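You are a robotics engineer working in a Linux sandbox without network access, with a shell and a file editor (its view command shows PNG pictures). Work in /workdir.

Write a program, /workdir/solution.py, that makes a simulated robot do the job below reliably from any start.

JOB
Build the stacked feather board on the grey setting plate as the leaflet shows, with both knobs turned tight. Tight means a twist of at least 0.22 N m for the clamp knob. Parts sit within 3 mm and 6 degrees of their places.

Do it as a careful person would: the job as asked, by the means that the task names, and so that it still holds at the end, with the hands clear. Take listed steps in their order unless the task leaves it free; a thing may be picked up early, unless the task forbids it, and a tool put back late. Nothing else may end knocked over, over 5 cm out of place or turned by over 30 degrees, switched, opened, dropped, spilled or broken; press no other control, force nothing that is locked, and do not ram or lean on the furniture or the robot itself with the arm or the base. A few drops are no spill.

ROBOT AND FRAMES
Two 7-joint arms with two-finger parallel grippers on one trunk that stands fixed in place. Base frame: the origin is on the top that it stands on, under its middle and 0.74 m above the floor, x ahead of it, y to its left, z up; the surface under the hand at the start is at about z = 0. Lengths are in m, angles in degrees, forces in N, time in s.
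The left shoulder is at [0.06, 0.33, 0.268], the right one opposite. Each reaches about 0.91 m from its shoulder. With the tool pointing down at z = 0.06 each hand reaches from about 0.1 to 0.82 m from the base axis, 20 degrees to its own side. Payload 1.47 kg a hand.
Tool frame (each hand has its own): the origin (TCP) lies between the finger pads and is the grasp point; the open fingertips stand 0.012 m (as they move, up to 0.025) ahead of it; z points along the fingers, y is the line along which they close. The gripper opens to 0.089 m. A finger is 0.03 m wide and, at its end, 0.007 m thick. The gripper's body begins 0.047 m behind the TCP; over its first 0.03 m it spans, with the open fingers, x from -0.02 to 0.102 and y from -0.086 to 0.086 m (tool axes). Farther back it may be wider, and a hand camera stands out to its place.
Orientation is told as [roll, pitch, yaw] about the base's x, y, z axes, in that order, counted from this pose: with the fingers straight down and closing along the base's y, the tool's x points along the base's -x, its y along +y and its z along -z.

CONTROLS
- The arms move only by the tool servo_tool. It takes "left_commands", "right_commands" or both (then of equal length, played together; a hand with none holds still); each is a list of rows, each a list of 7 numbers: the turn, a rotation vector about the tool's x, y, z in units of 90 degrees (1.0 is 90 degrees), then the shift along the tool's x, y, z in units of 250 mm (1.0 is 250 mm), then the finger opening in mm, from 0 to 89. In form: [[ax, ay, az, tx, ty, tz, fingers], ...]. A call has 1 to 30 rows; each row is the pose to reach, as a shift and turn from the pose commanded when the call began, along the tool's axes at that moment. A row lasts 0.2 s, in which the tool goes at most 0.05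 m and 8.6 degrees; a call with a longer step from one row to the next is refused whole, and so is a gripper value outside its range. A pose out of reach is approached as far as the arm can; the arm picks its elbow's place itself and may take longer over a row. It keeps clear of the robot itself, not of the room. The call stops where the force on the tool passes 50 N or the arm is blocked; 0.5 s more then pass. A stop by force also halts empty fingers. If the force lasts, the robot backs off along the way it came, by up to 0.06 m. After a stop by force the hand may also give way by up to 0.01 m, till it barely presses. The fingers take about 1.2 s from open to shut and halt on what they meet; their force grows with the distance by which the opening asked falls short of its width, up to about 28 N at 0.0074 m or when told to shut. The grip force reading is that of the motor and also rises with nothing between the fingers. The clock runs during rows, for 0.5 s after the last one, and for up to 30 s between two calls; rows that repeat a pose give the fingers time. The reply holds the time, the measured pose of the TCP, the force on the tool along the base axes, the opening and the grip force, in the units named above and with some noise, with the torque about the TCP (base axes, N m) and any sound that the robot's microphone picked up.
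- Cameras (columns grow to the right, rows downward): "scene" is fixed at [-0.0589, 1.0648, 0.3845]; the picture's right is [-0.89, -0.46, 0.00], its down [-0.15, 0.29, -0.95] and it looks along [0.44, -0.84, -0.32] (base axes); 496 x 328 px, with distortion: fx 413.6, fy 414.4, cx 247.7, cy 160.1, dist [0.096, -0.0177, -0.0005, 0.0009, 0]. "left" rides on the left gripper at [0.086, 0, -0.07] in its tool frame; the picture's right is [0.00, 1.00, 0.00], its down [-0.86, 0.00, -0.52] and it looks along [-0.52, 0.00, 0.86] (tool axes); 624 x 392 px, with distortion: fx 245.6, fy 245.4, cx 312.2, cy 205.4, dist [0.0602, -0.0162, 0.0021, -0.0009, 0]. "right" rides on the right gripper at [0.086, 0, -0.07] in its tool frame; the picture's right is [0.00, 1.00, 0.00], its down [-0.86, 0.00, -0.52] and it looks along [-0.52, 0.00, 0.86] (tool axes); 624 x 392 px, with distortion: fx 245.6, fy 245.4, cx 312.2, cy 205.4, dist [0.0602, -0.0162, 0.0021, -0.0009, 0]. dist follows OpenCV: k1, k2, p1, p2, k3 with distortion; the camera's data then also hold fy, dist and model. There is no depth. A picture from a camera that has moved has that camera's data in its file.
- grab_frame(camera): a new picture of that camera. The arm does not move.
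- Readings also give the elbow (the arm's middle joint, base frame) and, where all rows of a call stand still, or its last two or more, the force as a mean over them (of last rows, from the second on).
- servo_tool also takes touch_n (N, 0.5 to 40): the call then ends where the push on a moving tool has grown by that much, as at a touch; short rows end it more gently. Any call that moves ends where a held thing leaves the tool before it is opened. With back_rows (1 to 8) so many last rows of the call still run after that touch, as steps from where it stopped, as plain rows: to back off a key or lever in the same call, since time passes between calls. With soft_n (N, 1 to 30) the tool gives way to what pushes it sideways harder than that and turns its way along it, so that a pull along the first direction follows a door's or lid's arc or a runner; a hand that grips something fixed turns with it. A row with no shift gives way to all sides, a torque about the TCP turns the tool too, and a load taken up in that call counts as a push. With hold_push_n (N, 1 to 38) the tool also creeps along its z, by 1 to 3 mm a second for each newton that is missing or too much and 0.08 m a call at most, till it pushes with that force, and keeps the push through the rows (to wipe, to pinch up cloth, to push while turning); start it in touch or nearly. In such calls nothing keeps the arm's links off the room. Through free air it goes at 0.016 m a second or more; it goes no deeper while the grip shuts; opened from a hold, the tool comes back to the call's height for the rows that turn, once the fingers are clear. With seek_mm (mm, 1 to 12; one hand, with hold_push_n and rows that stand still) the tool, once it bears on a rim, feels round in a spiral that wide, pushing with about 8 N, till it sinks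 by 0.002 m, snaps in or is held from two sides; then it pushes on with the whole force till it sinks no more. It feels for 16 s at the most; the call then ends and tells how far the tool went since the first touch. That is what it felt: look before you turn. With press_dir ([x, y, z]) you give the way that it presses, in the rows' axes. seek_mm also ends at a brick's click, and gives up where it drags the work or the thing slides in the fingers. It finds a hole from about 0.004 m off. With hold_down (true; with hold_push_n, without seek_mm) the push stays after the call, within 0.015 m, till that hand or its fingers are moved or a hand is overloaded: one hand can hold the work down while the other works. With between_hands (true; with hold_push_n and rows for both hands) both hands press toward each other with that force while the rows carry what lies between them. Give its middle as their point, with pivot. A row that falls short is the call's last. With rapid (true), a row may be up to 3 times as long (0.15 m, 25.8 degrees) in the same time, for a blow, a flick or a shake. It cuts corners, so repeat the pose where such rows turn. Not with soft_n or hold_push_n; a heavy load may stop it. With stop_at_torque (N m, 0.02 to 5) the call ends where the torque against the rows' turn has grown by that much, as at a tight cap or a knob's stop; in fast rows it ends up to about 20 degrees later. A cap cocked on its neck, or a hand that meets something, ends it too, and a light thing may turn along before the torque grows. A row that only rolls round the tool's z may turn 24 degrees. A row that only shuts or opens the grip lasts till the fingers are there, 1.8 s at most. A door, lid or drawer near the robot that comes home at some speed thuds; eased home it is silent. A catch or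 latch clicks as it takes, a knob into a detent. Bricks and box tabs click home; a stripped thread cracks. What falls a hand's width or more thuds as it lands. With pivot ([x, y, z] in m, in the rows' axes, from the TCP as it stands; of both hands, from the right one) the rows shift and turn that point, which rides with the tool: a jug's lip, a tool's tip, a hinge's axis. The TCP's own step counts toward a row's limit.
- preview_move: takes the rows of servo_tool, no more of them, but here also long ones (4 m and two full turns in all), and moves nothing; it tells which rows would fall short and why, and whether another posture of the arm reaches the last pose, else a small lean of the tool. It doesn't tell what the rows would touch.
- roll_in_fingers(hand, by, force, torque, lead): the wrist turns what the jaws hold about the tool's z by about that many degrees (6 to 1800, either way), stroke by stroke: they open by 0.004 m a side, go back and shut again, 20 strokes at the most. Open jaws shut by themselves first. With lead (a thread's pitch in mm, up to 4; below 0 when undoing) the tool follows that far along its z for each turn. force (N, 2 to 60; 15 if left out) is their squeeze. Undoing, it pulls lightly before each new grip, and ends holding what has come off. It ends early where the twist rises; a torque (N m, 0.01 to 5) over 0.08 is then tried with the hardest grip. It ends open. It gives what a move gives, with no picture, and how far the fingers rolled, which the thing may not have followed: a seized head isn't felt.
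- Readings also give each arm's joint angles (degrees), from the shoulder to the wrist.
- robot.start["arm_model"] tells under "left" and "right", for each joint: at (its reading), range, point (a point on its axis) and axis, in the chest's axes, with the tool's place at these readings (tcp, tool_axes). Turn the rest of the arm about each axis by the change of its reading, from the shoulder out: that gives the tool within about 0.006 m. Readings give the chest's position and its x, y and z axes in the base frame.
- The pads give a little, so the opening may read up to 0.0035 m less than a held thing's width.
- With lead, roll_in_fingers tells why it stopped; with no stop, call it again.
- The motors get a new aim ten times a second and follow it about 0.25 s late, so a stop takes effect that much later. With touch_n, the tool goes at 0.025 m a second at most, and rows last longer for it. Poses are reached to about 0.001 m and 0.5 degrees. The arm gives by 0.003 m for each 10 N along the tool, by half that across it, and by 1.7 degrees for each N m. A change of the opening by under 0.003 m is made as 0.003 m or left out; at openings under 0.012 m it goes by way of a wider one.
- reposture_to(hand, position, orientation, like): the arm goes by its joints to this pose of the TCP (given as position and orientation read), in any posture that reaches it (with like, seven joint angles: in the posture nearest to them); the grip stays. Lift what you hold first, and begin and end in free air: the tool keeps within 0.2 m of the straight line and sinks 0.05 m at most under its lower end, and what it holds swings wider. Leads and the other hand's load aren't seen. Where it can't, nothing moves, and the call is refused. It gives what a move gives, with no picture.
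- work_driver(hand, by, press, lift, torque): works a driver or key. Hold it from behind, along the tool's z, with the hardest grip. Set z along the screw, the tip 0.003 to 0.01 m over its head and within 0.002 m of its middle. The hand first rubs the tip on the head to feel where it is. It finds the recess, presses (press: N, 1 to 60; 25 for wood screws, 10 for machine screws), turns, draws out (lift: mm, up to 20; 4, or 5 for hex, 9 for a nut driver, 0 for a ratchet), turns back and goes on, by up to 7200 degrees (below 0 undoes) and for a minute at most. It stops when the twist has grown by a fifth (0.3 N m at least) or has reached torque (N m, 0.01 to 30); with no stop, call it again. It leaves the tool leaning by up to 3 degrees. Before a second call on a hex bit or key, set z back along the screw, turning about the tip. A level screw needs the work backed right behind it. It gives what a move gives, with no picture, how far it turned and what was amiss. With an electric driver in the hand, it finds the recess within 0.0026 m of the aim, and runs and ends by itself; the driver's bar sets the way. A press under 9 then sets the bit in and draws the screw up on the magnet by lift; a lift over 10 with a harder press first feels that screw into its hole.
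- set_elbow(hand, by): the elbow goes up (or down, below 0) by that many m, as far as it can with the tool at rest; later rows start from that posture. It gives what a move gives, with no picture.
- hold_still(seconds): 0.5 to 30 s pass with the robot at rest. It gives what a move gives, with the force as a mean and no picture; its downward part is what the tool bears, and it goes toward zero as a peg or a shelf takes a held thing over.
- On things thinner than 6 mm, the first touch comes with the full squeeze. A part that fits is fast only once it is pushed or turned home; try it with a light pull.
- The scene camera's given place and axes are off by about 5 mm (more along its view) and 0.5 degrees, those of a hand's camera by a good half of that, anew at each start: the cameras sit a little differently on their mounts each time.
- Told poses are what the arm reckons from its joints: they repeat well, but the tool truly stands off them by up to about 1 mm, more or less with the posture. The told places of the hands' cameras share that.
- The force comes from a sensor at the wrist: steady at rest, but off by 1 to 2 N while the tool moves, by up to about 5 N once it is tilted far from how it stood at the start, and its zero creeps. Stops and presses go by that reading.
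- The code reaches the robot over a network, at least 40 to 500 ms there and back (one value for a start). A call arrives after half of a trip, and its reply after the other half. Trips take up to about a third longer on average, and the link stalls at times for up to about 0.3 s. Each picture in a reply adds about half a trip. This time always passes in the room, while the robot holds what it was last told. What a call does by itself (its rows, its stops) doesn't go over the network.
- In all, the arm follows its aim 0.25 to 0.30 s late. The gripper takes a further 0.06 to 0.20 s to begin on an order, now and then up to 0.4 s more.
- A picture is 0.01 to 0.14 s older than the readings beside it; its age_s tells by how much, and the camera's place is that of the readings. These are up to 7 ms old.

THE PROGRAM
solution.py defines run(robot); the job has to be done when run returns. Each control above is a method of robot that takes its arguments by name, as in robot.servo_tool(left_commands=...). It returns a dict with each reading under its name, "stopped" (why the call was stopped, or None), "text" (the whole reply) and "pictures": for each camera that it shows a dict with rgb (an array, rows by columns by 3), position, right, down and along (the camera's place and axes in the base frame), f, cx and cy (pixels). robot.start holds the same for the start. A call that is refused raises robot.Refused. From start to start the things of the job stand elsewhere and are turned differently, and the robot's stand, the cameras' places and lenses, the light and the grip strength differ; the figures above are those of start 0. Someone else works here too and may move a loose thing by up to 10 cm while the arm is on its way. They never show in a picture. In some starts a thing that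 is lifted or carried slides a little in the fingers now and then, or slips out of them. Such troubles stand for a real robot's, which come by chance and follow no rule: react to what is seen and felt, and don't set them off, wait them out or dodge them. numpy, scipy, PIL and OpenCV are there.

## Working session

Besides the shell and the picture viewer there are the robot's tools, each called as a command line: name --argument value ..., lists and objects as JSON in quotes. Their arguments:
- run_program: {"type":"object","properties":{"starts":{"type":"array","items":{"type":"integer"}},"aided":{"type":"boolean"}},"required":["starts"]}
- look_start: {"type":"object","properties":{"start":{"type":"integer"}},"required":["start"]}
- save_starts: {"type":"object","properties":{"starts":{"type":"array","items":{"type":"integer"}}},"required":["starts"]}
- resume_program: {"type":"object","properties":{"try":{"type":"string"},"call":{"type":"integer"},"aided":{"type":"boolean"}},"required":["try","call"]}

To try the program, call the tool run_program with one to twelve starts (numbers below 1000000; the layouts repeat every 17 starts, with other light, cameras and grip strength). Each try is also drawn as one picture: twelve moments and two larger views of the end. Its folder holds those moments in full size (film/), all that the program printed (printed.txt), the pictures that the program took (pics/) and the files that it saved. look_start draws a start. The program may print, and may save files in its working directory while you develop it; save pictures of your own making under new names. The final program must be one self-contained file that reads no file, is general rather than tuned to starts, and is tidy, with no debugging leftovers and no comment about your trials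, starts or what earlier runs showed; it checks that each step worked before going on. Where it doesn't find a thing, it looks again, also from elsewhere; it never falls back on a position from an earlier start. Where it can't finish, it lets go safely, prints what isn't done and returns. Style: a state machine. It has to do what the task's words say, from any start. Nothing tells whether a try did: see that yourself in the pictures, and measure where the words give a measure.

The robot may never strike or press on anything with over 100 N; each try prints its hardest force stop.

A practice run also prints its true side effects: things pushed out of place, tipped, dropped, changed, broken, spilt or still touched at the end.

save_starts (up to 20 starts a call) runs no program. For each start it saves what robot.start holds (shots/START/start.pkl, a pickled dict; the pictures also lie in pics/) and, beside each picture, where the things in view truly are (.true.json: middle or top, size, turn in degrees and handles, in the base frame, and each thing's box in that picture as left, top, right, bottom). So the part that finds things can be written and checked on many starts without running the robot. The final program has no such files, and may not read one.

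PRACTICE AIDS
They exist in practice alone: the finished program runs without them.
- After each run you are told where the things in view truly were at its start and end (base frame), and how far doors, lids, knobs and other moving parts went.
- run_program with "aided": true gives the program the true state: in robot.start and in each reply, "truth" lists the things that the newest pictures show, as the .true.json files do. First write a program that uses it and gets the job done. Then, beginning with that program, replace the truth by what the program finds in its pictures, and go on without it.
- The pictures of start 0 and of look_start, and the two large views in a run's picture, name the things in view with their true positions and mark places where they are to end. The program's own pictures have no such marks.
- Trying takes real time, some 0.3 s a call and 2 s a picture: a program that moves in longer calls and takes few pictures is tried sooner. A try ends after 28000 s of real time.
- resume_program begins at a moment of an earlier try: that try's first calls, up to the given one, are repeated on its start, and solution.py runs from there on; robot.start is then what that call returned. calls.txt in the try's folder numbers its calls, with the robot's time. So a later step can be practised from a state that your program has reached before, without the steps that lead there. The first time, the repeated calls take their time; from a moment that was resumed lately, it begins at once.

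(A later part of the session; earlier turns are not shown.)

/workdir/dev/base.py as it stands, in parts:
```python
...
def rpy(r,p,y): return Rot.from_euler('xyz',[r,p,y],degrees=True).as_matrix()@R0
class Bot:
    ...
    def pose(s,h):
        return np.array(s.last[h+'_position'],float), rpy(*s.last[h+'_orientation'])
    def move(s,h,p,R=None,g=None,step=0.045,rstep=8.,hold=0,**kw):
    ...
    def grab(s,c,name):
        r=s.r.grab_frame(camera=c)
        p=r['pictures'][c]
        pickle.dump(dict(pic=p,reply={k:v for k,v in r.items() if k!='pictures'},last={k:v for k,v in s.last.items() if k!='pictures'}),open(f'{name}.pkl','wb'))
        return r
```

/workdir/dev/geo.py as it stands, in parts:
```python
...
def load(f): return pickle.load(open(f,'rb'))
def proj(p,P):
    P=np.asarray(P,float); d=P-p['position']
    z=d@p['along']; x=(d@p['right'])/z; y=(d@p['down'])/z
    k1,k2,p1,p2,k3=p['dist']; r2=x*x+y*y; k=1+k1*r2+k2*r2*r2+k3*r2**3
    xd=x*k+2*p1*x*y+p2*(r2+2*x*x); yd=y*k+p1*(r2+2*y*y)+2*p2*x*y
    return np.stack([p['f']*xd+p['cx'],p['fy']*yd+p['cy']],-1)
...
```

View /workdir/v/a.png

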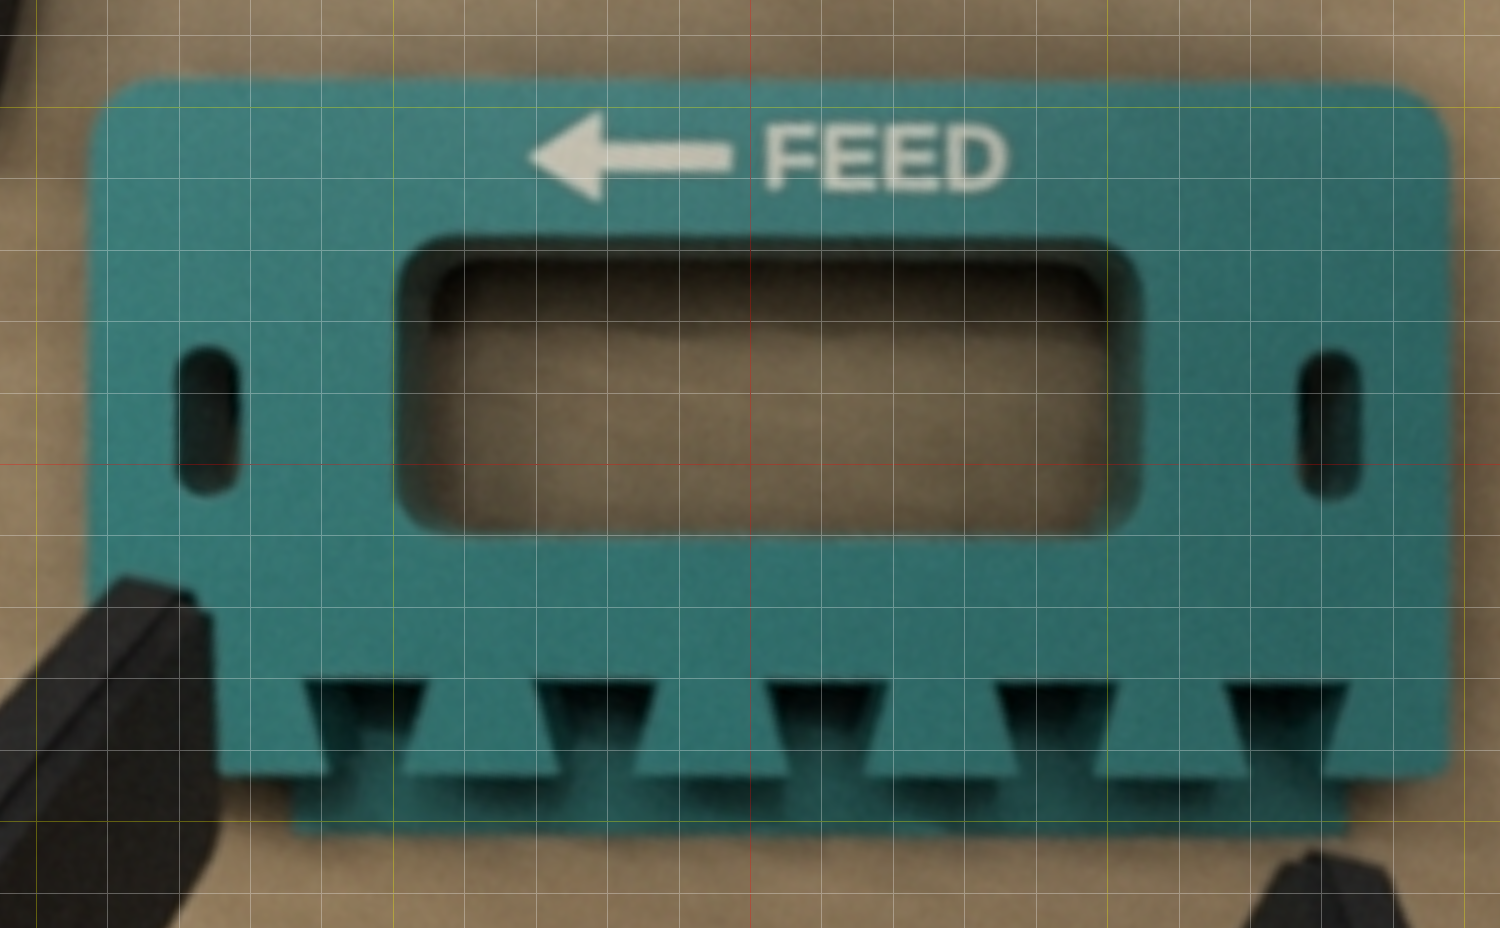

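View /workdir/v/b.png

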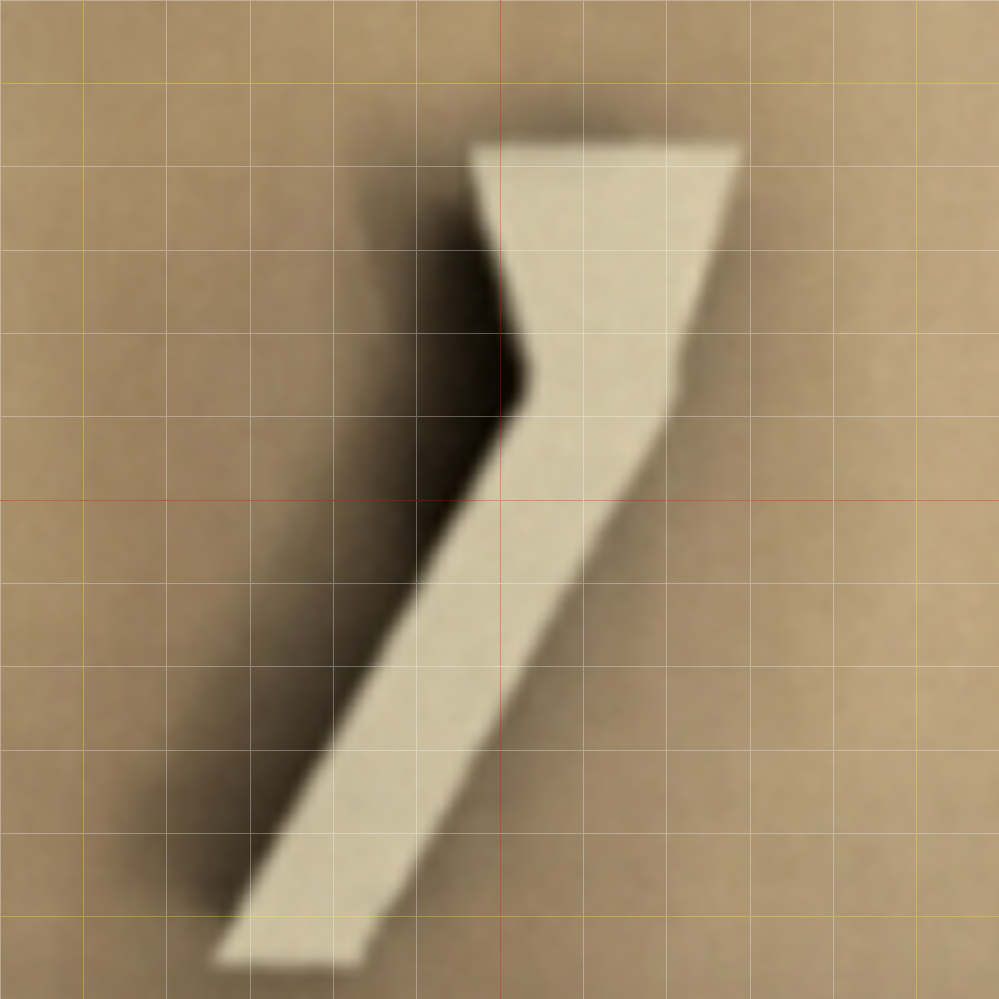

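```bash
cd /workdir; cat dev/base.py > solution.py; cat >> solution.py <<'EOF'
def run(robot):
    b=Bot(robot)
    def look(h,name,cam,pitch,yaw=0,roll=0):
        R=rpy(roll,pitch,yaw); p=np.array(cam)-R@np.array([0.086,0,-0.07])
        r=b.move(h,p,R); print(name,p.round(3),r[h+'_position'],r[h+'_orientation'],r['stopped'],r[h+'_joint angles'])
        r=b.grab(h,name); return r
    def prev(h,poses):
        p0,Ra=b.pose(h)
        rows=[[float(v) for v in list(Rot.from_matrix(Ra.T@R).as_rotvec()/(np.pi/2))+list(Ra.T@(np.array(p)-p0)/0.25)+[50]] for p,R in poses]
        r=robot.preview_move(**{h+'_commands':rows}); print({k:v for k,v in r.items() if k not in('truth',)})
    prev('left',[([0.35,0.2,0.1],rpy(0,0,0))])
    prev('left',[([0.35,0.2,0.1],rpy(0,0,0)),([0.2,0.3,0.1],rpy(0,0,0)),([0.16,0.3,0.03],rpy(0,0,0))])
    prev('left',[([0.35,0.2,0.1],rpy(0,0,0)),([0.35,0.2,0.1],rpy(0,0,-70))])
    prev('left',[([0.35,0.2,0.1],rpy(0,0,0)),([0.35,-0.6,0.1],rpy(0,0,0))])
    prev('left',[([0.45,-0.08,0.27],rpy(0,0,0))])
    # left hand seen by right camera
    b.move('left',[0.36,0.16,0.20],rpy(0,0,0))
    b.move('right',[0.36,-0.15,0.28],rpy(0,0,60))
    look('right','h0',[0.33,-0.13,0.27],-45,90)
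    b.move('left',[0.36,0.16,0.20],g=8,hold=8); print(b.last['text']); b.grab('right','h1'); b.grab('left','h1l')
    b.move('left',[0.36,0.16,0.20],rpy(0,0,90)); b.grab('right','h2')
    for g in (0,16,28,45,65,89):
        b.move('left',[0.36,0.16,0.20],g=g,hold=8); print(b.last['left_opening'],b.last['left_finger_force']); b.grab('right',f'h3_{g}'); b.grab('left',f'h3l_{g}')
    b.move('right',[0.36,-0.2,0.28],rpy(0,0,40))
    look('right','k0',[0.324,-0.211,0.16],31,20)
    look('right','k1',[0.25,-0.211,0.13],0,20)
    look('right','k2',[0.15,-0.211+0.1,0.11],-25,-20+0)  if 0 else None
    look('right','k3',[0.50,-0.19,0.13],0,10)
    look('right','k4',[0.42,-0.19,0.10],-20,10)
    b.move('right',[0.4,-0.3,0.28],rpy(0,0,20))
    look('left','bar0',[0.39,0.225,0.27],31,0)
    look('left','bar1',[0.27,0.225,0.17],-15,0)
    b.move('left',[0.38,0.22,0.2])
    look('left','bar2',[0.44,0.147,0.22],31,0)
    look('left','sp0',[0.224,0.242,0.16],31,0)
    b.move('left',[0.36,0.22,0.2],rpy(0,0,90))
    look('left','pl0',[0.34,0.13,0.2],0,90)
    b.move('left',[0.33,0.22,0.2],rpy(0,0,180))
    look('left','pl1',[0.42,0.22,0.2],0,180)
    look('left','pl2',[0.36,0.22,0.25],31,180)
EOF
```

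```text
(no output)
```

run_program --starts '[0]' --aided true

```text
start 0: the program ran to its end; ended at 69 s after 59 calls; force stops 0; side effects: none; picture: runs/004_start0/film.png
truly, at the start (base frame, m): mitre bar middle [0.441, 0.225, 0.045], turned -91.0 degrees; feather board body middle [0.232, 0.51, 0.01], turned -99.0 degrees; feather middle [0.392, -0.022, 0.008], turned 152.0 degrees; feather middle [0.503, 0.154, 0.008], turned -108.0 degrees; feather middle [0.339, 0.053, 0.008], turned -179.0 degrees; feather middle [0.188, 0.163, 0.008], turned -107.0 degrees; feather board body middle [0.433, 0.463, 0.01], turned 103.0 degrees; feather middle [0.417, 0.066, 0.008], turned -73.0 degrees; feather middle [0.187, 0.038, 0.008], turned 179.0 degrees; feather middle [0.27, -0.006, 0.008], turned 37.0 degrees; feather middle [0.498, -0.102, 0.008], turned 166.0 degrees; spacer middle [0.224, 0.242, 0.014], turned -171.0 degrees; spacer middle [0.488, 0.292, 0.014], turned -143.0 degrees; clamp knob middle [0.324, -0.211, 0.013], turned 79.0 degrees; clamp knob middle [0.614, -0.189, 0.013], turned 53.0 degrees; feather board leaflet middle [0.644, 0.22, 0.133], turned -90.0 degrees
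truly, at the end (base frame, m): mitre bar middle [0.441, 0.225, 0.045], turned -91.0 degrees; feather board body middle [0.232, 0.51, 0.01], turned -99.0 degrees; feather middle [0.392, -0.022, 0.008], turned 152.0 degrees; feather middle [0.503, 0.154, 0.008], turned -108.0 degrees; feather middle [0.339, 0.053, 0.008], turned -179.0 degrees; feather middle [0.188, 0.163, 0.008], turned -107.0 degrees; feather board body middle [0.433, 0.463, 0.01], turned 103.0 degrees; feather middle [0.417, 0.066, 0.008], turned -73.0 degrees; feather middle [0.187, 0.038, 0.008], turned 179.0 degrees; feather middle [0.27, -0.006, 0.008], turned 37.0 degrees; feather middle [0.498, -0.102, 0.008], turned 166.0 degrees; spacer middle [0.224, 0.242, 0.014], turned -171.0 degrees; spacer middle [0.488, 0.292, 0.014], turned -143.0 degrees; clamp knob middle [0.324, -0.211, 0.013], turned 79.0 degrees; clamp knob middle [0.614, -0.189, 0.013], turned 53.0 degrees; handle knob middle [0.333, -0.423, 0.076], turned -90.0 degrees
ocked (forearm on something outside); the commanded pose is now the measured one [126.3, -102.5, -57.1, 144.2, -72.7, 79.1, -175.7]
t: 10.1
left_position: [0.3596, 0.1598, 0.2]
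left_orientation: [0.0, -0.1, 0.1]
left_ft_force: [-0.2, 0.4, 0.0]
left_mean force: [-0.12, 0.34, 0.13]
left_moment: [-0.06, -0.02, 0.0]
left_opening: 0.0073
left_finger_force: 0.1
left_joint angles: [84.6, -35.5, -49.1, 142.4, -28.9, 65.5, -125.7]
left_elbow: [0.086, 0.4749, 0.5269]
right_position: [0.3345, -0.0343, 0.2815]
right_orientation: [-0.2, -39.9, 87.6]
right_ft_force: [-1.0, 0.8, 0.0]
right_mean force: [-0.99, 0.82, 0.04]
right_moment: [-0.08, -0.12, -0.08]
right_opening: 0.0888
right_finger_force: 0.0
right_joint angles: [126.2, -102.5, -57.1, 144.3, -72.7, 79.2, -176.0]
right_elbow: [0.268, -0.5401, 0.232]
left joints allow a turn about the tool's z of: [80.0, -330.0]
the right forearm leant on something, up to 15 N
chest position: [-0.0, 0.0001, 0.2679]
chest axes: [[1.0, 0.0, 0.0001], [0.0, 1.0, -0.0002], [-0.0001, 0.0002, 1.0]]
hardest press of base, trunk or arm so far: 31 N
stops so far: 1
0.0 21.4
0.0159 0.0
0.0281 0.0
0.0448 0.1
0.0648 0.2
0.0888 0.1
k0 [ 0.359 -0.198  0.056] [0.3595, -0.1989, 0.0546] [-0.4, 31.3, 19.8] None [128.7, -76.4, -92.6, 123.5, -55.9, 100.6, -128.7]
k1 [ 0.331 -0.182  0.06 ] [0.3301, -0.181, 0.0606] [0.0, -0.3, 20.2] None [108.0, -78.3, -82.3, 154.3, -78.3, 82.7, -117.9]
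k3 [ 0.585 -0.175  0.06 ] [0.5852, -0.1756, 0.0587] [0.4, 0.6, 10.0] None [135.9, -78.6, -92.9, 103.1, -78.8, 84.8, -131.8]
k4 [ 0.523 -0.172  0.064] [0.5227, -0.1714, 0.0644] [-0.1, -20.6, 10.0] None [118.2, -76.3, -91.5, 134.3, -100.3, 70.3, -113.5]
bar0 [0.428 0.225 0.166] [0.4277, 0.2249, 0.1655] [0.0, 31.1, -0.3] None [129.8, -31.0, -108.1, 111.3, -16.0, 88.7, -148.9]
bar1 [0.371 0.225 0.125] [0.3716, 0.2252, 0.1253] [-0.1, -15.0, 0.5] None [62.5, -36.7, -46.5, 162.6, -51.1, 40.7, -121.8]
bar2 [0.478 0.147 0.116] [0.4787, 0.1471, 0.1162] [0.0, 30.9, 0.1] None [44.9, 32.3, -32.2, 96.4, 22.9, 87.9, -175.1]
sp0 [0.262 0.242 0.056] [0.2624, 0.2417, 0.0557] [0.0, 31.0, 0.1] None [49.7, -3.7, -34.0, 153.0, 7.2, 60.1, -168.9]
pl0 [0.34  0.216 0.13 ] [0.3401, 0.2161, 0.1305] [0.1, 0.0, 89.8] None [31.9, -25.2, -10.2, 158.1, -5.8, 47.1, -63.5]
pl1 [0.334 0.22  0.13 ] [0.3334, 0.2197, 0.13] [0.1, -0.4, 179.8] None [15.2, -26.6, 6.9, 159.3, 4.5, 47.6, 18.2]
pl2 [0.322 0.22  0.146] [0.3227, 0.2203, 0.1459] [0.1, 31.3, -180.0] None [59.5, -64.0, -37.3, 178.4, -70.6, 52.8, 76.3]
```

```bash
cd /workdir; head -c 6000 runs/004_start0/printed.txt; cd dev; python3 -c "
from geo import *
D='../runs/004_start0/'
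def im(n): return load(D+n+'.pkl')['pic']['rgb'][::-1,::-1,::-1]
cv2.imwrite('../v/a.png',cv2.resize(np.vstack([np.hstack([im('h0'),im('h1')]),np.hstack([im('h3_0'),im('h3_89')])]),None,fx=1.3,fy=1.3,interpolation=cv2.INTER_CUBIC))
"
```

```text
{'stopped': None, 'text': 'every row is in reach', 'every row is in reach': '', 'pictures': {}}
{'stopped': None, 'text': "left hand would fall short: row 2, 3 (row 2: the arm would meet the robot's body; short by 0.034 m and 0.0 degrees; no clear posture reaches the last pose from here)", 'left hand would fall short': "row 2, 3 (row 2: the arm would meet the robot's body; short by 0.034 m and 0.0 degrees; no clear posture reaches the last pose from here)", 'pictures': {}}
{'stopped': None, 'text': 'every row is in reach', 'every row is in reach': '', 'pictures': {}}
{'stopped': None, 'text': 'left hand would fall short: row 2 (row 2: the arm would meet the other arm; short by 0.571 m and 0.0 degrees; no clear posture reaches the last pose from here)', 'left hand would fall short': 'row 2 (row 2: the arm would meet the other arm; short by 0.571 m and 0.0 degrees; no clear posture reaches the last pose from here)', 'pictures': {}}
{'stopped': None, 'text': 'left hand would fall short: row 1 (row 1: the arm would meet the other arm; short by 0.074 m and 0.0 degrees; no clear posture reaches the last pose from here; it does with the tool turned by [-30.0, 0.0, 0.0] degrees about the base axes)', 'left hand would fall short': 'row 1 (row 1: the arm would meet the other arm; short by 0.074 m and 0.0 degrees; no clear posture reaches the last pose from here; it does with the tool turned by [-30.0, 0.0, 0.0] degrees about the base axes)', 'pictures': {}}
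h0 [ 0.33  -0.02   0.281] [0.3343, -0.0337, 0.2821] [0.1, -40.0, 87.3] stopped in row 7 (right hand): the arm was blocked (forearm on something outside); the commanded pose is now the measured one [126.3, -102.5, -57.1, 144.2, -72.7, 79.1, -175.7]
t: 10.1
left_position: [0.3596, 0.1598, 0.2]
left_orientation: [0.0, -0.1, 0.1]
left_ft_force: [-0.2, 0.4, 0.0]
left_mean force: [-0.12, 0.34, 0.13]
left_moment: [-0.06, -0.02, 0.0]
left_opening: 0.0073
left_finger_force: 0.1
left_joint angles: [84.6, -35.5, -49.1, 142.4, -28.9, 65.5, -125.7]
left_elbow: [0.086, 0.4749, 0.5269]
right_position: [0.3345, -0.0343, 0.2815]
right_orientation: [-0.2, -39.9, 87.6]
right_ft_force: [-1.0, 0.8, 0.0]
right_mean force: [-0.99, 0.82, 0.04]
right_moment: [-0.08, -0.12, -0.08]
right_opening: 0.0888
right_finger_force: 0.0
right_joint angles: [126.2, -102.5, -57.1, 144.3, -72.7, 79.2, -176.0]
right_elbow: [0.268, -0.5401, 0.232]
left joints allow a turn about the tool's z of: [80.0, -330.0]
the right forearm leant on something, up to 15 N
chest position: [-0.0, 0.0001, 0.2679]
chest axes: [[1.0, 0.0, 0.0001], [0.0, 1.0, -0.0002], [-0.0001, 0.0002, 1.0]]
hardest press of base, trunk or arm so far: 31 N
stops so far: 1
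0.0 21.4
0.0159 0.0
0.0281 0.0
0.0448 0.1
0.0648 0.2
0.0888 0.1
k0 [ 0.359 -0.198  0.056] [0.3595, -0.1989, 0.0546] [-0.4, 31.3, 19.8] None [128.7, -76.4, -92.6, 123.5, -55.9, 100.6, -128.7]
k1 [ 0.331 -0.182  0.06 ] [0.3301, -0.181, 0.0606] [0.0, -0.3, 20.2] None [108.0, -78.3, -82.3, 154.3, -78.3, 82.7, -117.9]
k3 [ 0.585 -0.175  0.06 ] [0.5852, -0.1756, 0.0587] [0.4, 0.6, 10.0] None [135.9, -78.6, -92.9, 103.1, -78.8, 84.8, -131.8]
k4 [ 0.523 -0.172  0.064] [0.5227, -0.1714, 0.0644] [-0.1, -20.6, 10.0] None [118.2, -76.3, -91.5, 134.3, -100.3, 70.3, -113.5]
bar0 [0.428 0.225 0.166] [0.4277, 0.2249, 0.1655] [0.0, 31.1, -0.3] None [129.8, -31.0, -108.1, 111.3, -16.0, 88.7, -148.9]
bar1 [0.371 0.225 0.125] [0.3716, 0.2252, 0.1253] [-0.1, -15.0, 0.5] None [62.5, -36.7, -46.5, 162.6, -51.1, 40.7, -121.8]
bar2 [0.478 0.147 0.116] [0.4787, 0.1471, 0.1162] [0.0, 30.9, 0.1] None [44.9, 32.3, -32.2, 96.4, 22.9, 87.9, -175.1]
sp0 [0.262 0.242 0.056] [0.2624, 0.2417, 0.0557] [0.0, 31.0, 0.1] None [49.7, -3.7, -34.0, 153.0, 7.2, 60.1, -168.9]
pl0 [0.34  0.216 0.13 ] [0.3401, 0.2161, 0.1305] [0.1, 0.0, 89.8] None [31.9, -25.2, -10.2, 158.1, -5.8, 47.1, -63.5]
pl1 [0.334 0.22  0.13 ] [0.3334, 0.2197, 0.13] [0.1, -0.4, 179.8] None [15.2, -26.6, 6.9, 159.3, 4.5, 47.6, 18.2]
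pl2 [0.322 0.22  0.146] [0.3227, 0.2203, 0.1459] [0.1, 31.3, -180.0] None [59.5, -64.0, -37.3, 178.4, -70.6, 52.8, 76.3]
```

View /workdir/v/a.png

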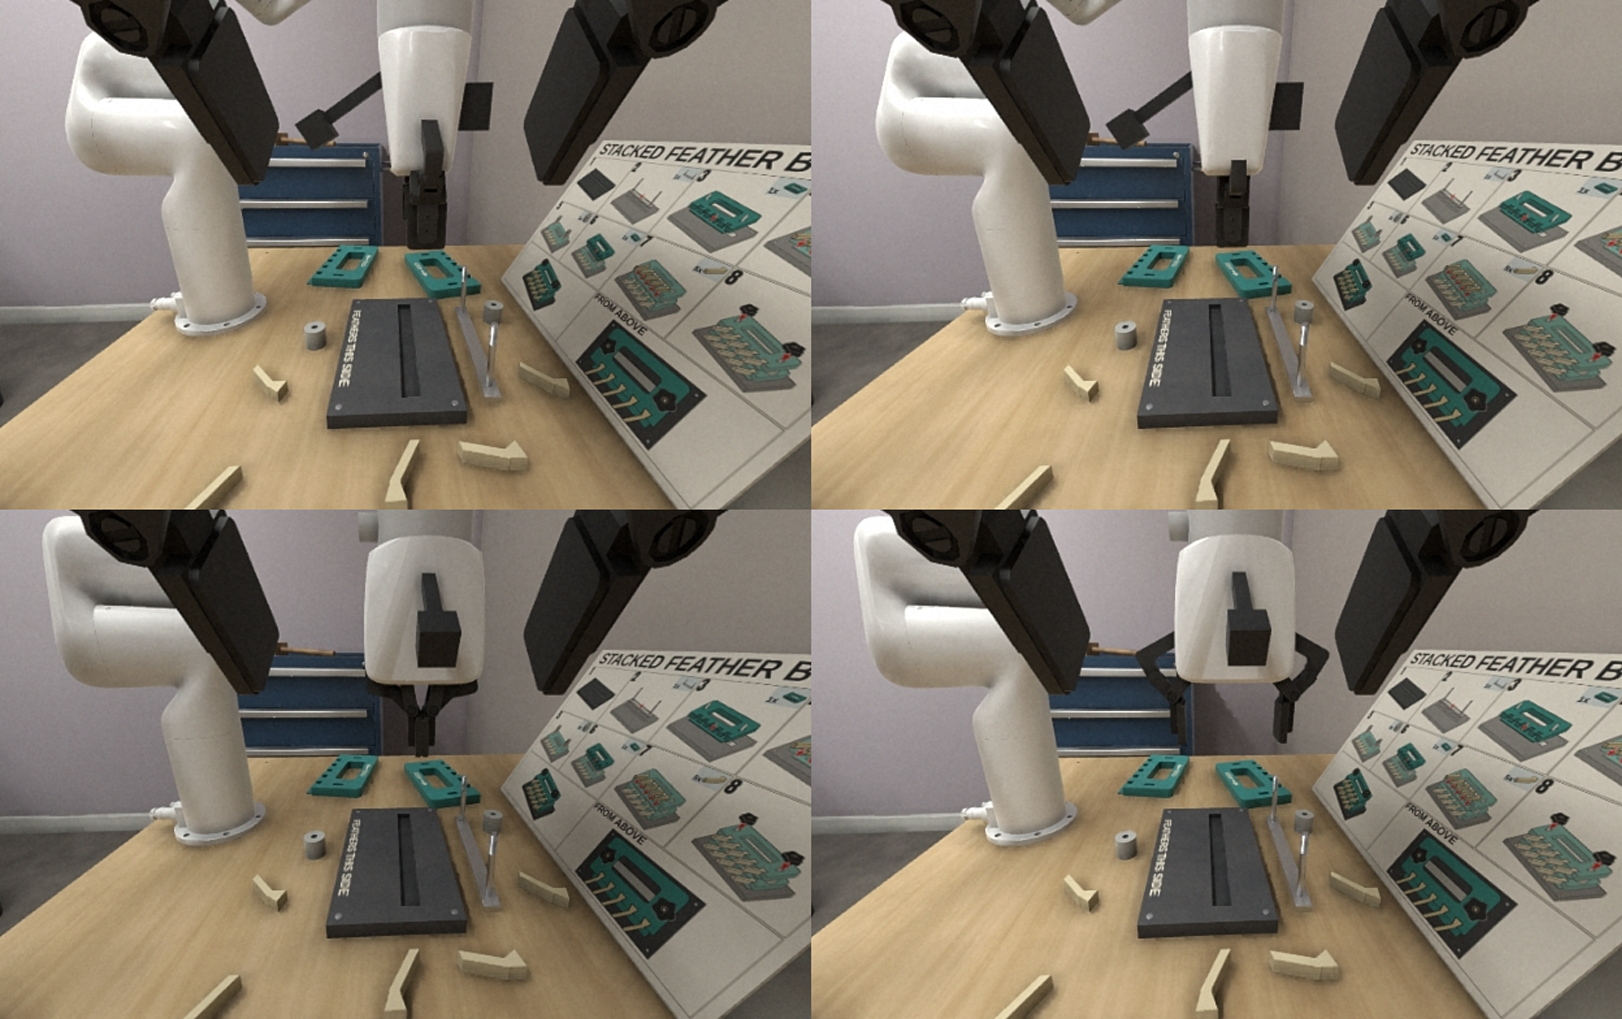

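```bash
cd /workdir/dev; cat >> geo.py <<'EOF'
def rect3(p,O,ex,ey,w,h,res,grid=0.01):
    nx,ny=int(w/res),int(h/res)
    X,Y=np.meshgrid((np.arange(nx)-nx/2)*res,-(np.arange(ny)-ny/2)*res)
    P=np.array(O)+X[...,None]*np.array(ex)+Y[...,None]*np.array(ey)
    uv=proj(p,P).astype(np.float32)
    im=cv2.remap(np.ascontiguousarray(p['rgb'][...,::-1]),uv[...,0],uv[...,1],cv2.INTER_CUBIC)
    im=(255*(im/255.)**0.6).astype(np.uint8)
    if grid:
        o=im.copy()
        for k in range(-40,41):
            x=int(round(nx/2+k*grid/res)); y=int(round(ny/2+k*grid/res))
            col=(0,0,255) if k==0 else (255,255,255) if k%5 else (0,255,255)
            cv2.line(o,(x,0),(x,ny),col,1); cv2.line(o,(0,y),(nx,y),col,1)
        im=cv2.addWeighted(im,0.7,o,0.3,0)
    return im
EOF
python3 -c "
from geo import *
D='../runs/004_start0/'
o=[]
for n in ['h1','h3_0','h3_28','h3_89']:
    d=load(D+n+'.pkl'); O=np.array(d['last']['left_position'])+[0,0,0.05]
    o.append(rect3(d['pic'],O,[1,0,0],[0,0,1],0.24,0.18,0.0003))
cv2.imwrite('../v/a.png',np.vstack([np.hstack(o[:2]),np.hstack(o[2:])]))
def im(n): return load(D+n+'.pkl')['pic']['rgb'][::-1,::-1,::-1]
cv2.imwrite('../v/b.png',(255*(cv2.resize(np.vstack([np.hstack([im('h1l'),im('h3l_28')]),np.hstack([im('k0'),im('k4')]),np.hstack([im('bar1'),im('pl1')])]),None,fx=1.2,fy=1.2,interpolation=cv2.INTER_CUBIC)/255.)**0.7).astype(np.uint8))
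"
```

```text
(no output)
```

View /workdir/v/a.png

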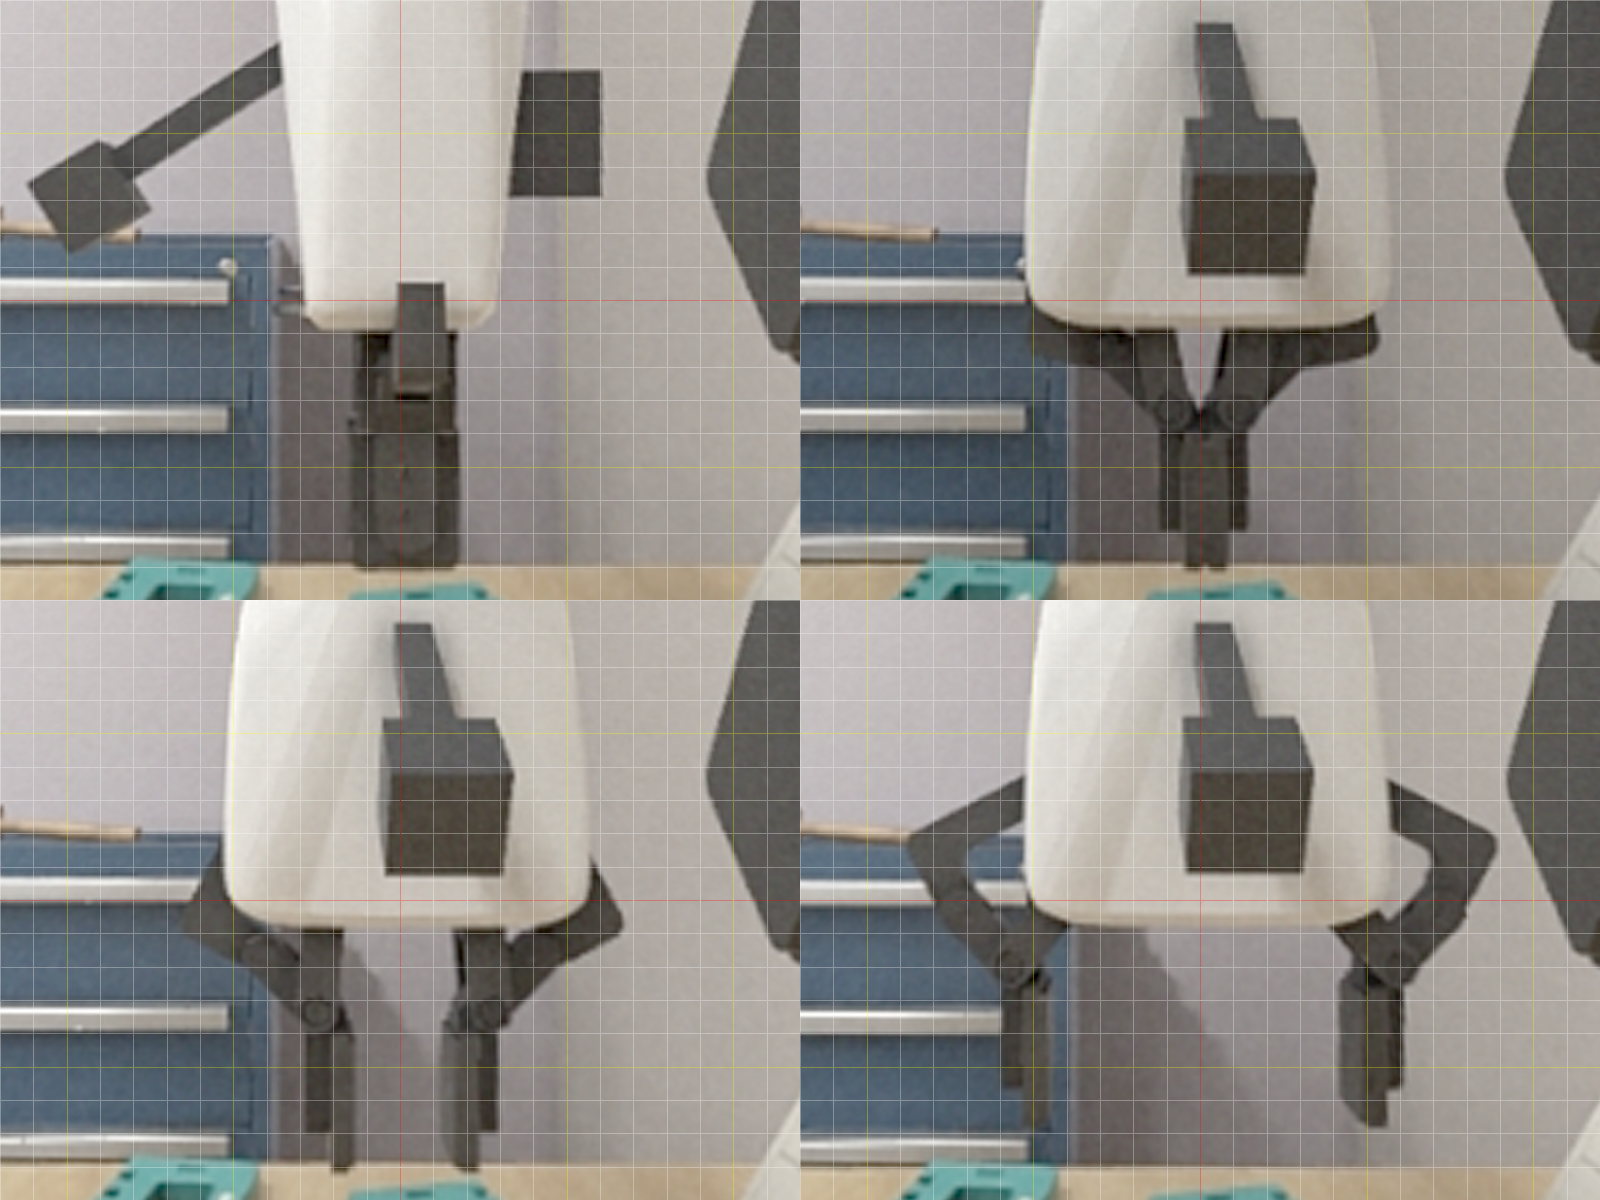

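View /workdir/v/b.png

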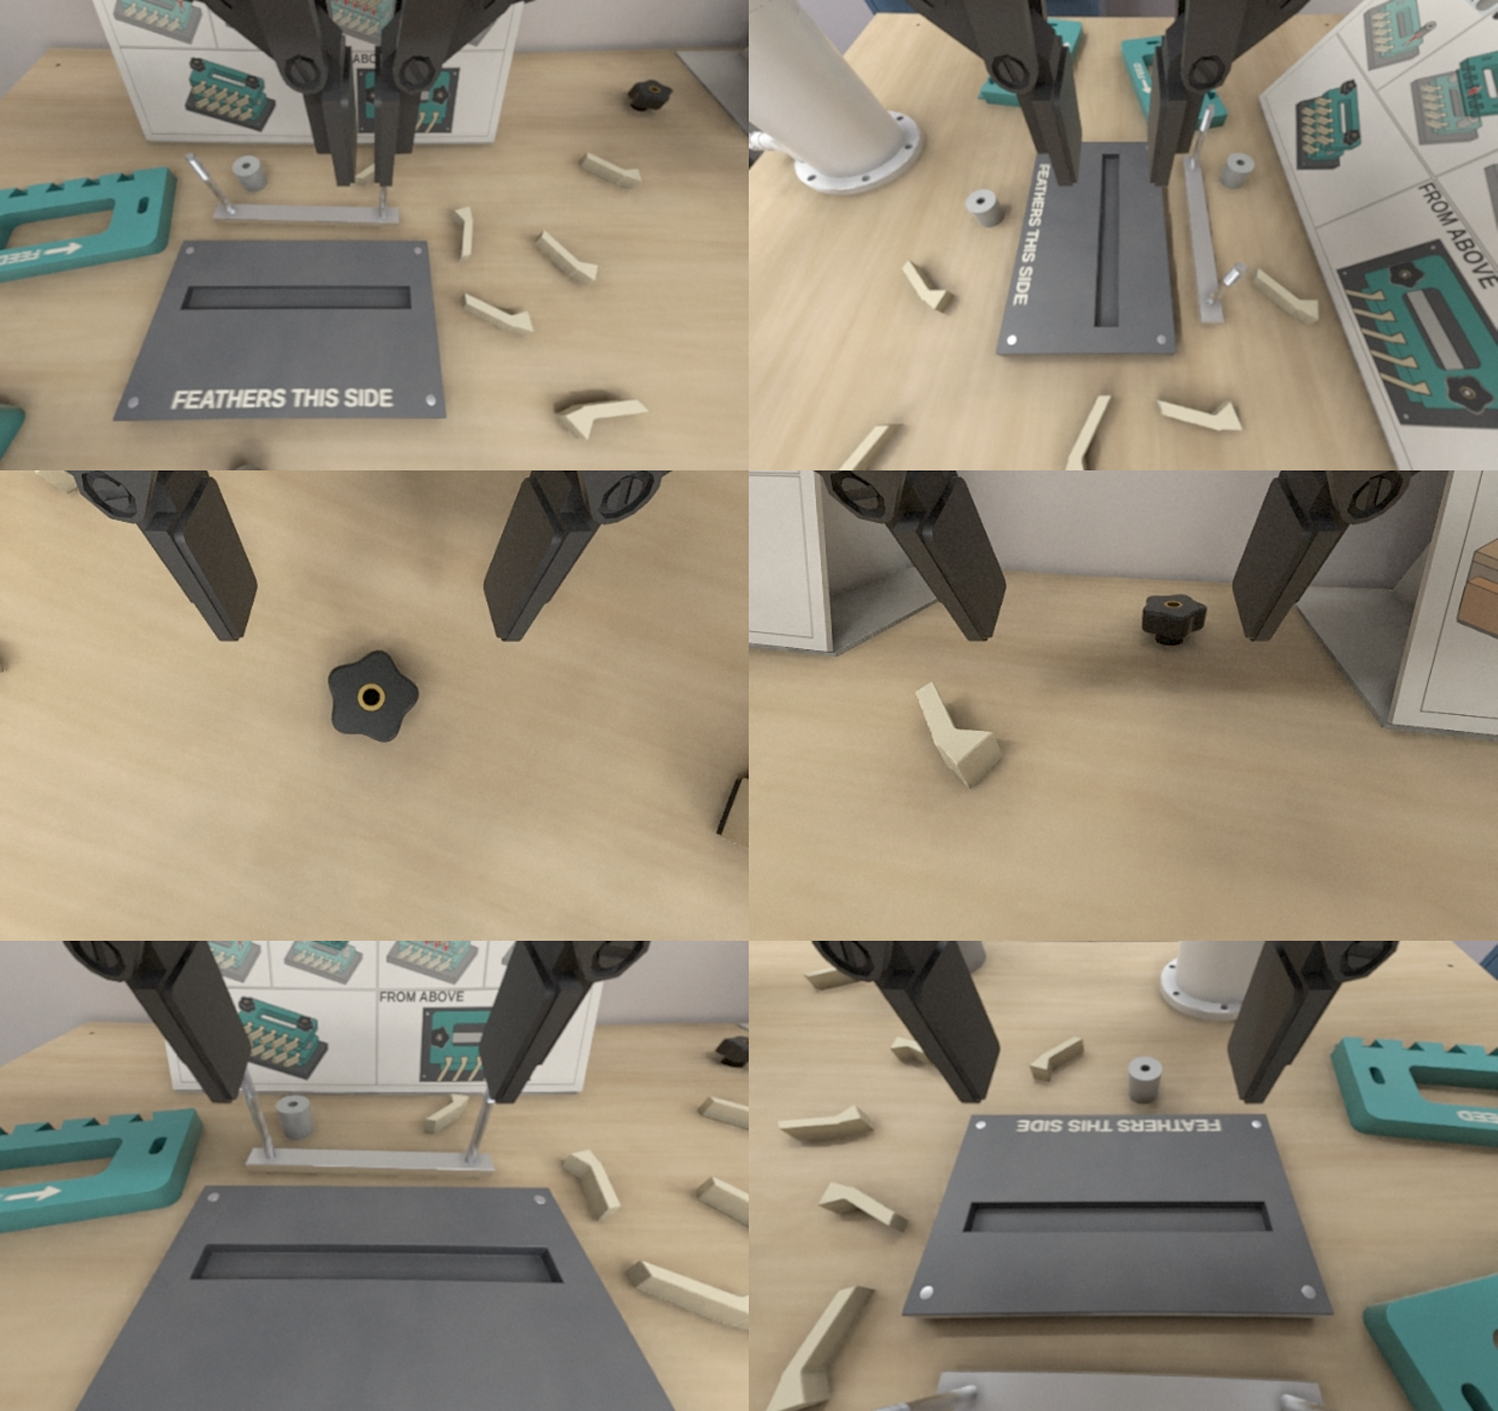

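```bash
cd /workdir/dev; cat > kin.py <<'EOF'
def rot(axis, angle):
    x, y, z = axis
    K = np.array([[0, -z, y], [z, 0, -x], [-y, x, 0.]])
    return np.eye(3) + np.sin(angle) * K + (1 - np.cos(angle)) * (K @ K)
class Chain:
    def __init__(s, start, hand):
        m = start['arm_model'][hand]
        s.at = np.array(m['at']); s.range = np.array(m['range'])
        s.point = np.array(m['point']) + start['chest position']
        s.axis = np.array(m['axis']); s.axis /= np.linalg.norm(s.axis, axis=1)[:, None]
        s.tcp = np.array(m['tcp']) + start['chest position']
        s.R = Rot.from_matrix(np.array(m['tool_axes']).T).as_matrix()
    def fk(s, q):
        R, t = np.eye(3), np.zeros(3); pts = []; axs = []
        for i, a in enumerate(np.radians(q - s.at)):
            pts.append(R @ s.point[i] + t); axs.append(R @ s.axis[i])
            Q = rot(s.axis[i], a)
            t = t + R @ (s.point[i] - Q @ s.point[i]); R = R @ Q
        return R @ s.tcp + t, R @ s.R, np.array(pts), np.array(axs)
    def ik(s, p, R, swing=0.):
        d = p - 0.2 * R[:, 2] - s.point[0]
        az = np.degrees(np.arctan2(d[1], d[0])) * s.axis[0][2]
        q = np.array([az - swing, 0, swing, 110, 0, 70, 0.])
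        free = [0, 1, 3, 4, 5, 6]
        _, Rq, _, axs = s.fk(q)
        q[6] = np.degrees(np.arctan2(np.cross(Rq[:, 0], R[:, 0]) @ axs[6], Rq[:, 0] @ R[:, 0]))
        for _ in range(60):
            pq, Rq, pts, axs = s.fk(q)
            e = np.r_[p - pq, 0.3 * Rot.from_matrix(R @ Rq.T).as_rotvec()]
            if np.linalg.norm(e) < 1e-4:
                q[6] = (q[6] + 180) % 360 - 180
                return q
            J = np.vstack([np.cross(axs, pq - pts).T, 0.3 * axs.T])[:, free]
            dq = np.degrees(np.linalg.solve(J.T @ J + 1e-4 * np.eye(6), J.T @ e))
            q[free] += dq * min(1, 20 / np.abs(dq).max())
        return None
EOF
cat base.py kin.py > t.py; cat >> t.py <<'EOF'
import glob
np.set_printoptions(precision=3,suppress=True,linewidth=150)
st=pickle.load(open('../shots/0/start.pkl','rb'))
C={h:Chain(st,h) for h in ('left','right')}
e=[]
for f in glob.glob('../runs/00[34]_start0/*.pkl'):
    l=pickle.load(open(f,'rb'))['last']
    for h in C:
        p,R,_,_=C[h].fk(np.array(l[h+'_joint angles'])); e.append(np.linalg.norm(p-l[h+'_position']))
print(np.max(e),np.mean(e))
for h in C: print(C[h].fk(np.zeros(7)))
for r in (0.1,0.12,0.14,0.16,0.18,0.2,0.25,0.3,0.4,0.5,0.6,0.7,0.72,0.74,0.76):
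    print(r,[C['left'].ik(np.array([0.06+r,0.33,z]),rpy(0,0,150)) for z in (0.03,0.2)])
EOF
python3 t.py
```

```text
0.0010257934650841549 0.0004995629423635417
(array([-0.041,  0.33 ,  1.15 ]), array([[-1.,  0.,  0.],
       [-0., -1.,  0.],
       [ 0.,  0.,  1.]]), array([[ 0.06 ,  0.33 ,  0.268],
       [ 0.06 ,  0.33 ,  0.268],
       [ 0.06 ,  0.33 ,  0.561],
       [ 0.112,  0.33 ,  0.561],
       [ 0.035,  0.33 ,  0.903],
       [ 0.035,  0.33 ,  0.903],
       [-0.041,  0.33 ,  1.001]]), array([[ 0.,  0., -1.],
       [ 0.,  1.,  0.],
       [-0., -0., -1.],
       [ 0.,  1.,  0.],
       [-0.,  0., -1.],
       [-0.,  1., -0.],
       [-0., -0., -1.]]))
(array([-0.041, -0.33 ,  1.15 ]), array([[-1., -0., -0.],
       [ 0., -1., -0.],
       [-0., -0.,  1.]]), array([[ 0.06 , -0.33 ,  0.268],
       [ 0.06 , -0.33 ,  0.268],
       [ 0.06 , -0.33 ,  0.561],
       [ 0.113, -0.33 ,  0.561],
       [ 0.035, -0.33 ,  0.903],
       [ 0.035, -0.33 ,  0.903],
       [-0.041, -0.33 ,  1.   ]]), array([[ 0.,  0.,  1.],
       [ 0.,  1.,  0.],
       [ 0., -0.,  1.],
       [ 0.,  1.,  0.],
       [-0., -0.,  1.],
       [ 0.,  1.,  0.],
       [-0., -0.,  1.]]))
0.1 [None, array([  0.087, -93.703,   0.   , 171.995,   0.002, 101.701, -29.908])]
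0.12 [None, array([  0.072, -86.764,   0.   , 171.27 ,   0.002,  95.487, -29.923])]
0.14 [array([  0.057, -70.713,   0.   , 196.495,   0.004,  54.214, -29.938]), array([  0.061, -79.792,   0.   , 170.158,   0.003,  89.628, -29.934])]
0.16 [array([  0.051, -49.511,   0.   , 191.313,   0.005,  38.194, -29.946]), array([  0.053, -72.909,   0.   , 168.688,   0.003,  84.216, -29.943])]
0.18 [array([  0.045, -37.65 ,   0.   , 186.991,   0.007,  30.651, -29.952]), array([  0.047, -66.248,   0.   , 166.903,   0.003,  79.339, -29.949])]
0.2 [array([  0.041, -29.386,   0.   , 182.932,   0.008,  26.449, -29.958]), array([  0.042, -59.842,   0.   , 164.825,   0.004,  75.011, -29.954])]
0.25 [array([  0.033, -15.519,   0.   , 173.209,   0.011,  22.305, -29.969]), array([  0.033, -45.279,   0.   , 158.623,   0.004,  66.65 , -29.964])]
0.3 [array([  0.028,  -5.766,   0.   , 163.573,   0.013,  22.187, -29.976]), array([  0.027, -32.639,   0.   , 151.277,   0.005,  61.356, -29.971])]
0.4 [array([  0.02 ,   9.63 ,   0.   , 143.67 ,   0.013,  26.694, -29.984]), array([  0.019, -11.424,   0.   , 133.929,   0.007,  57.49 , -29.979])]
0.5 [array([  0.015,  23.715,   0.   , 121.753,   0.012,  34.526, -29.988]), array([  0.014,   7.208,   0.   , 112.985,   0.008,  59.799, -29.985])]
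0.6 [array([  0.011,  39.118,   0.   ,  95.48 ,   0.011,  45.396, -29.99 ]), array([  0.01 ,  26.53 ,   0.   ,  86.03 ,   0.009,  67.433, -29.988])]
0.7 [array([  0.007,  61.695,   0.   ,  54.865,   0.01 ,  63.434, -29.99 ]), None]
0.72 [array([  0.006,  71.369,   0.   ,  37.099,   0.01 ,  71.524, -29.99 ]), None]
0.74 [None, None]
0.76 [None, None]
```

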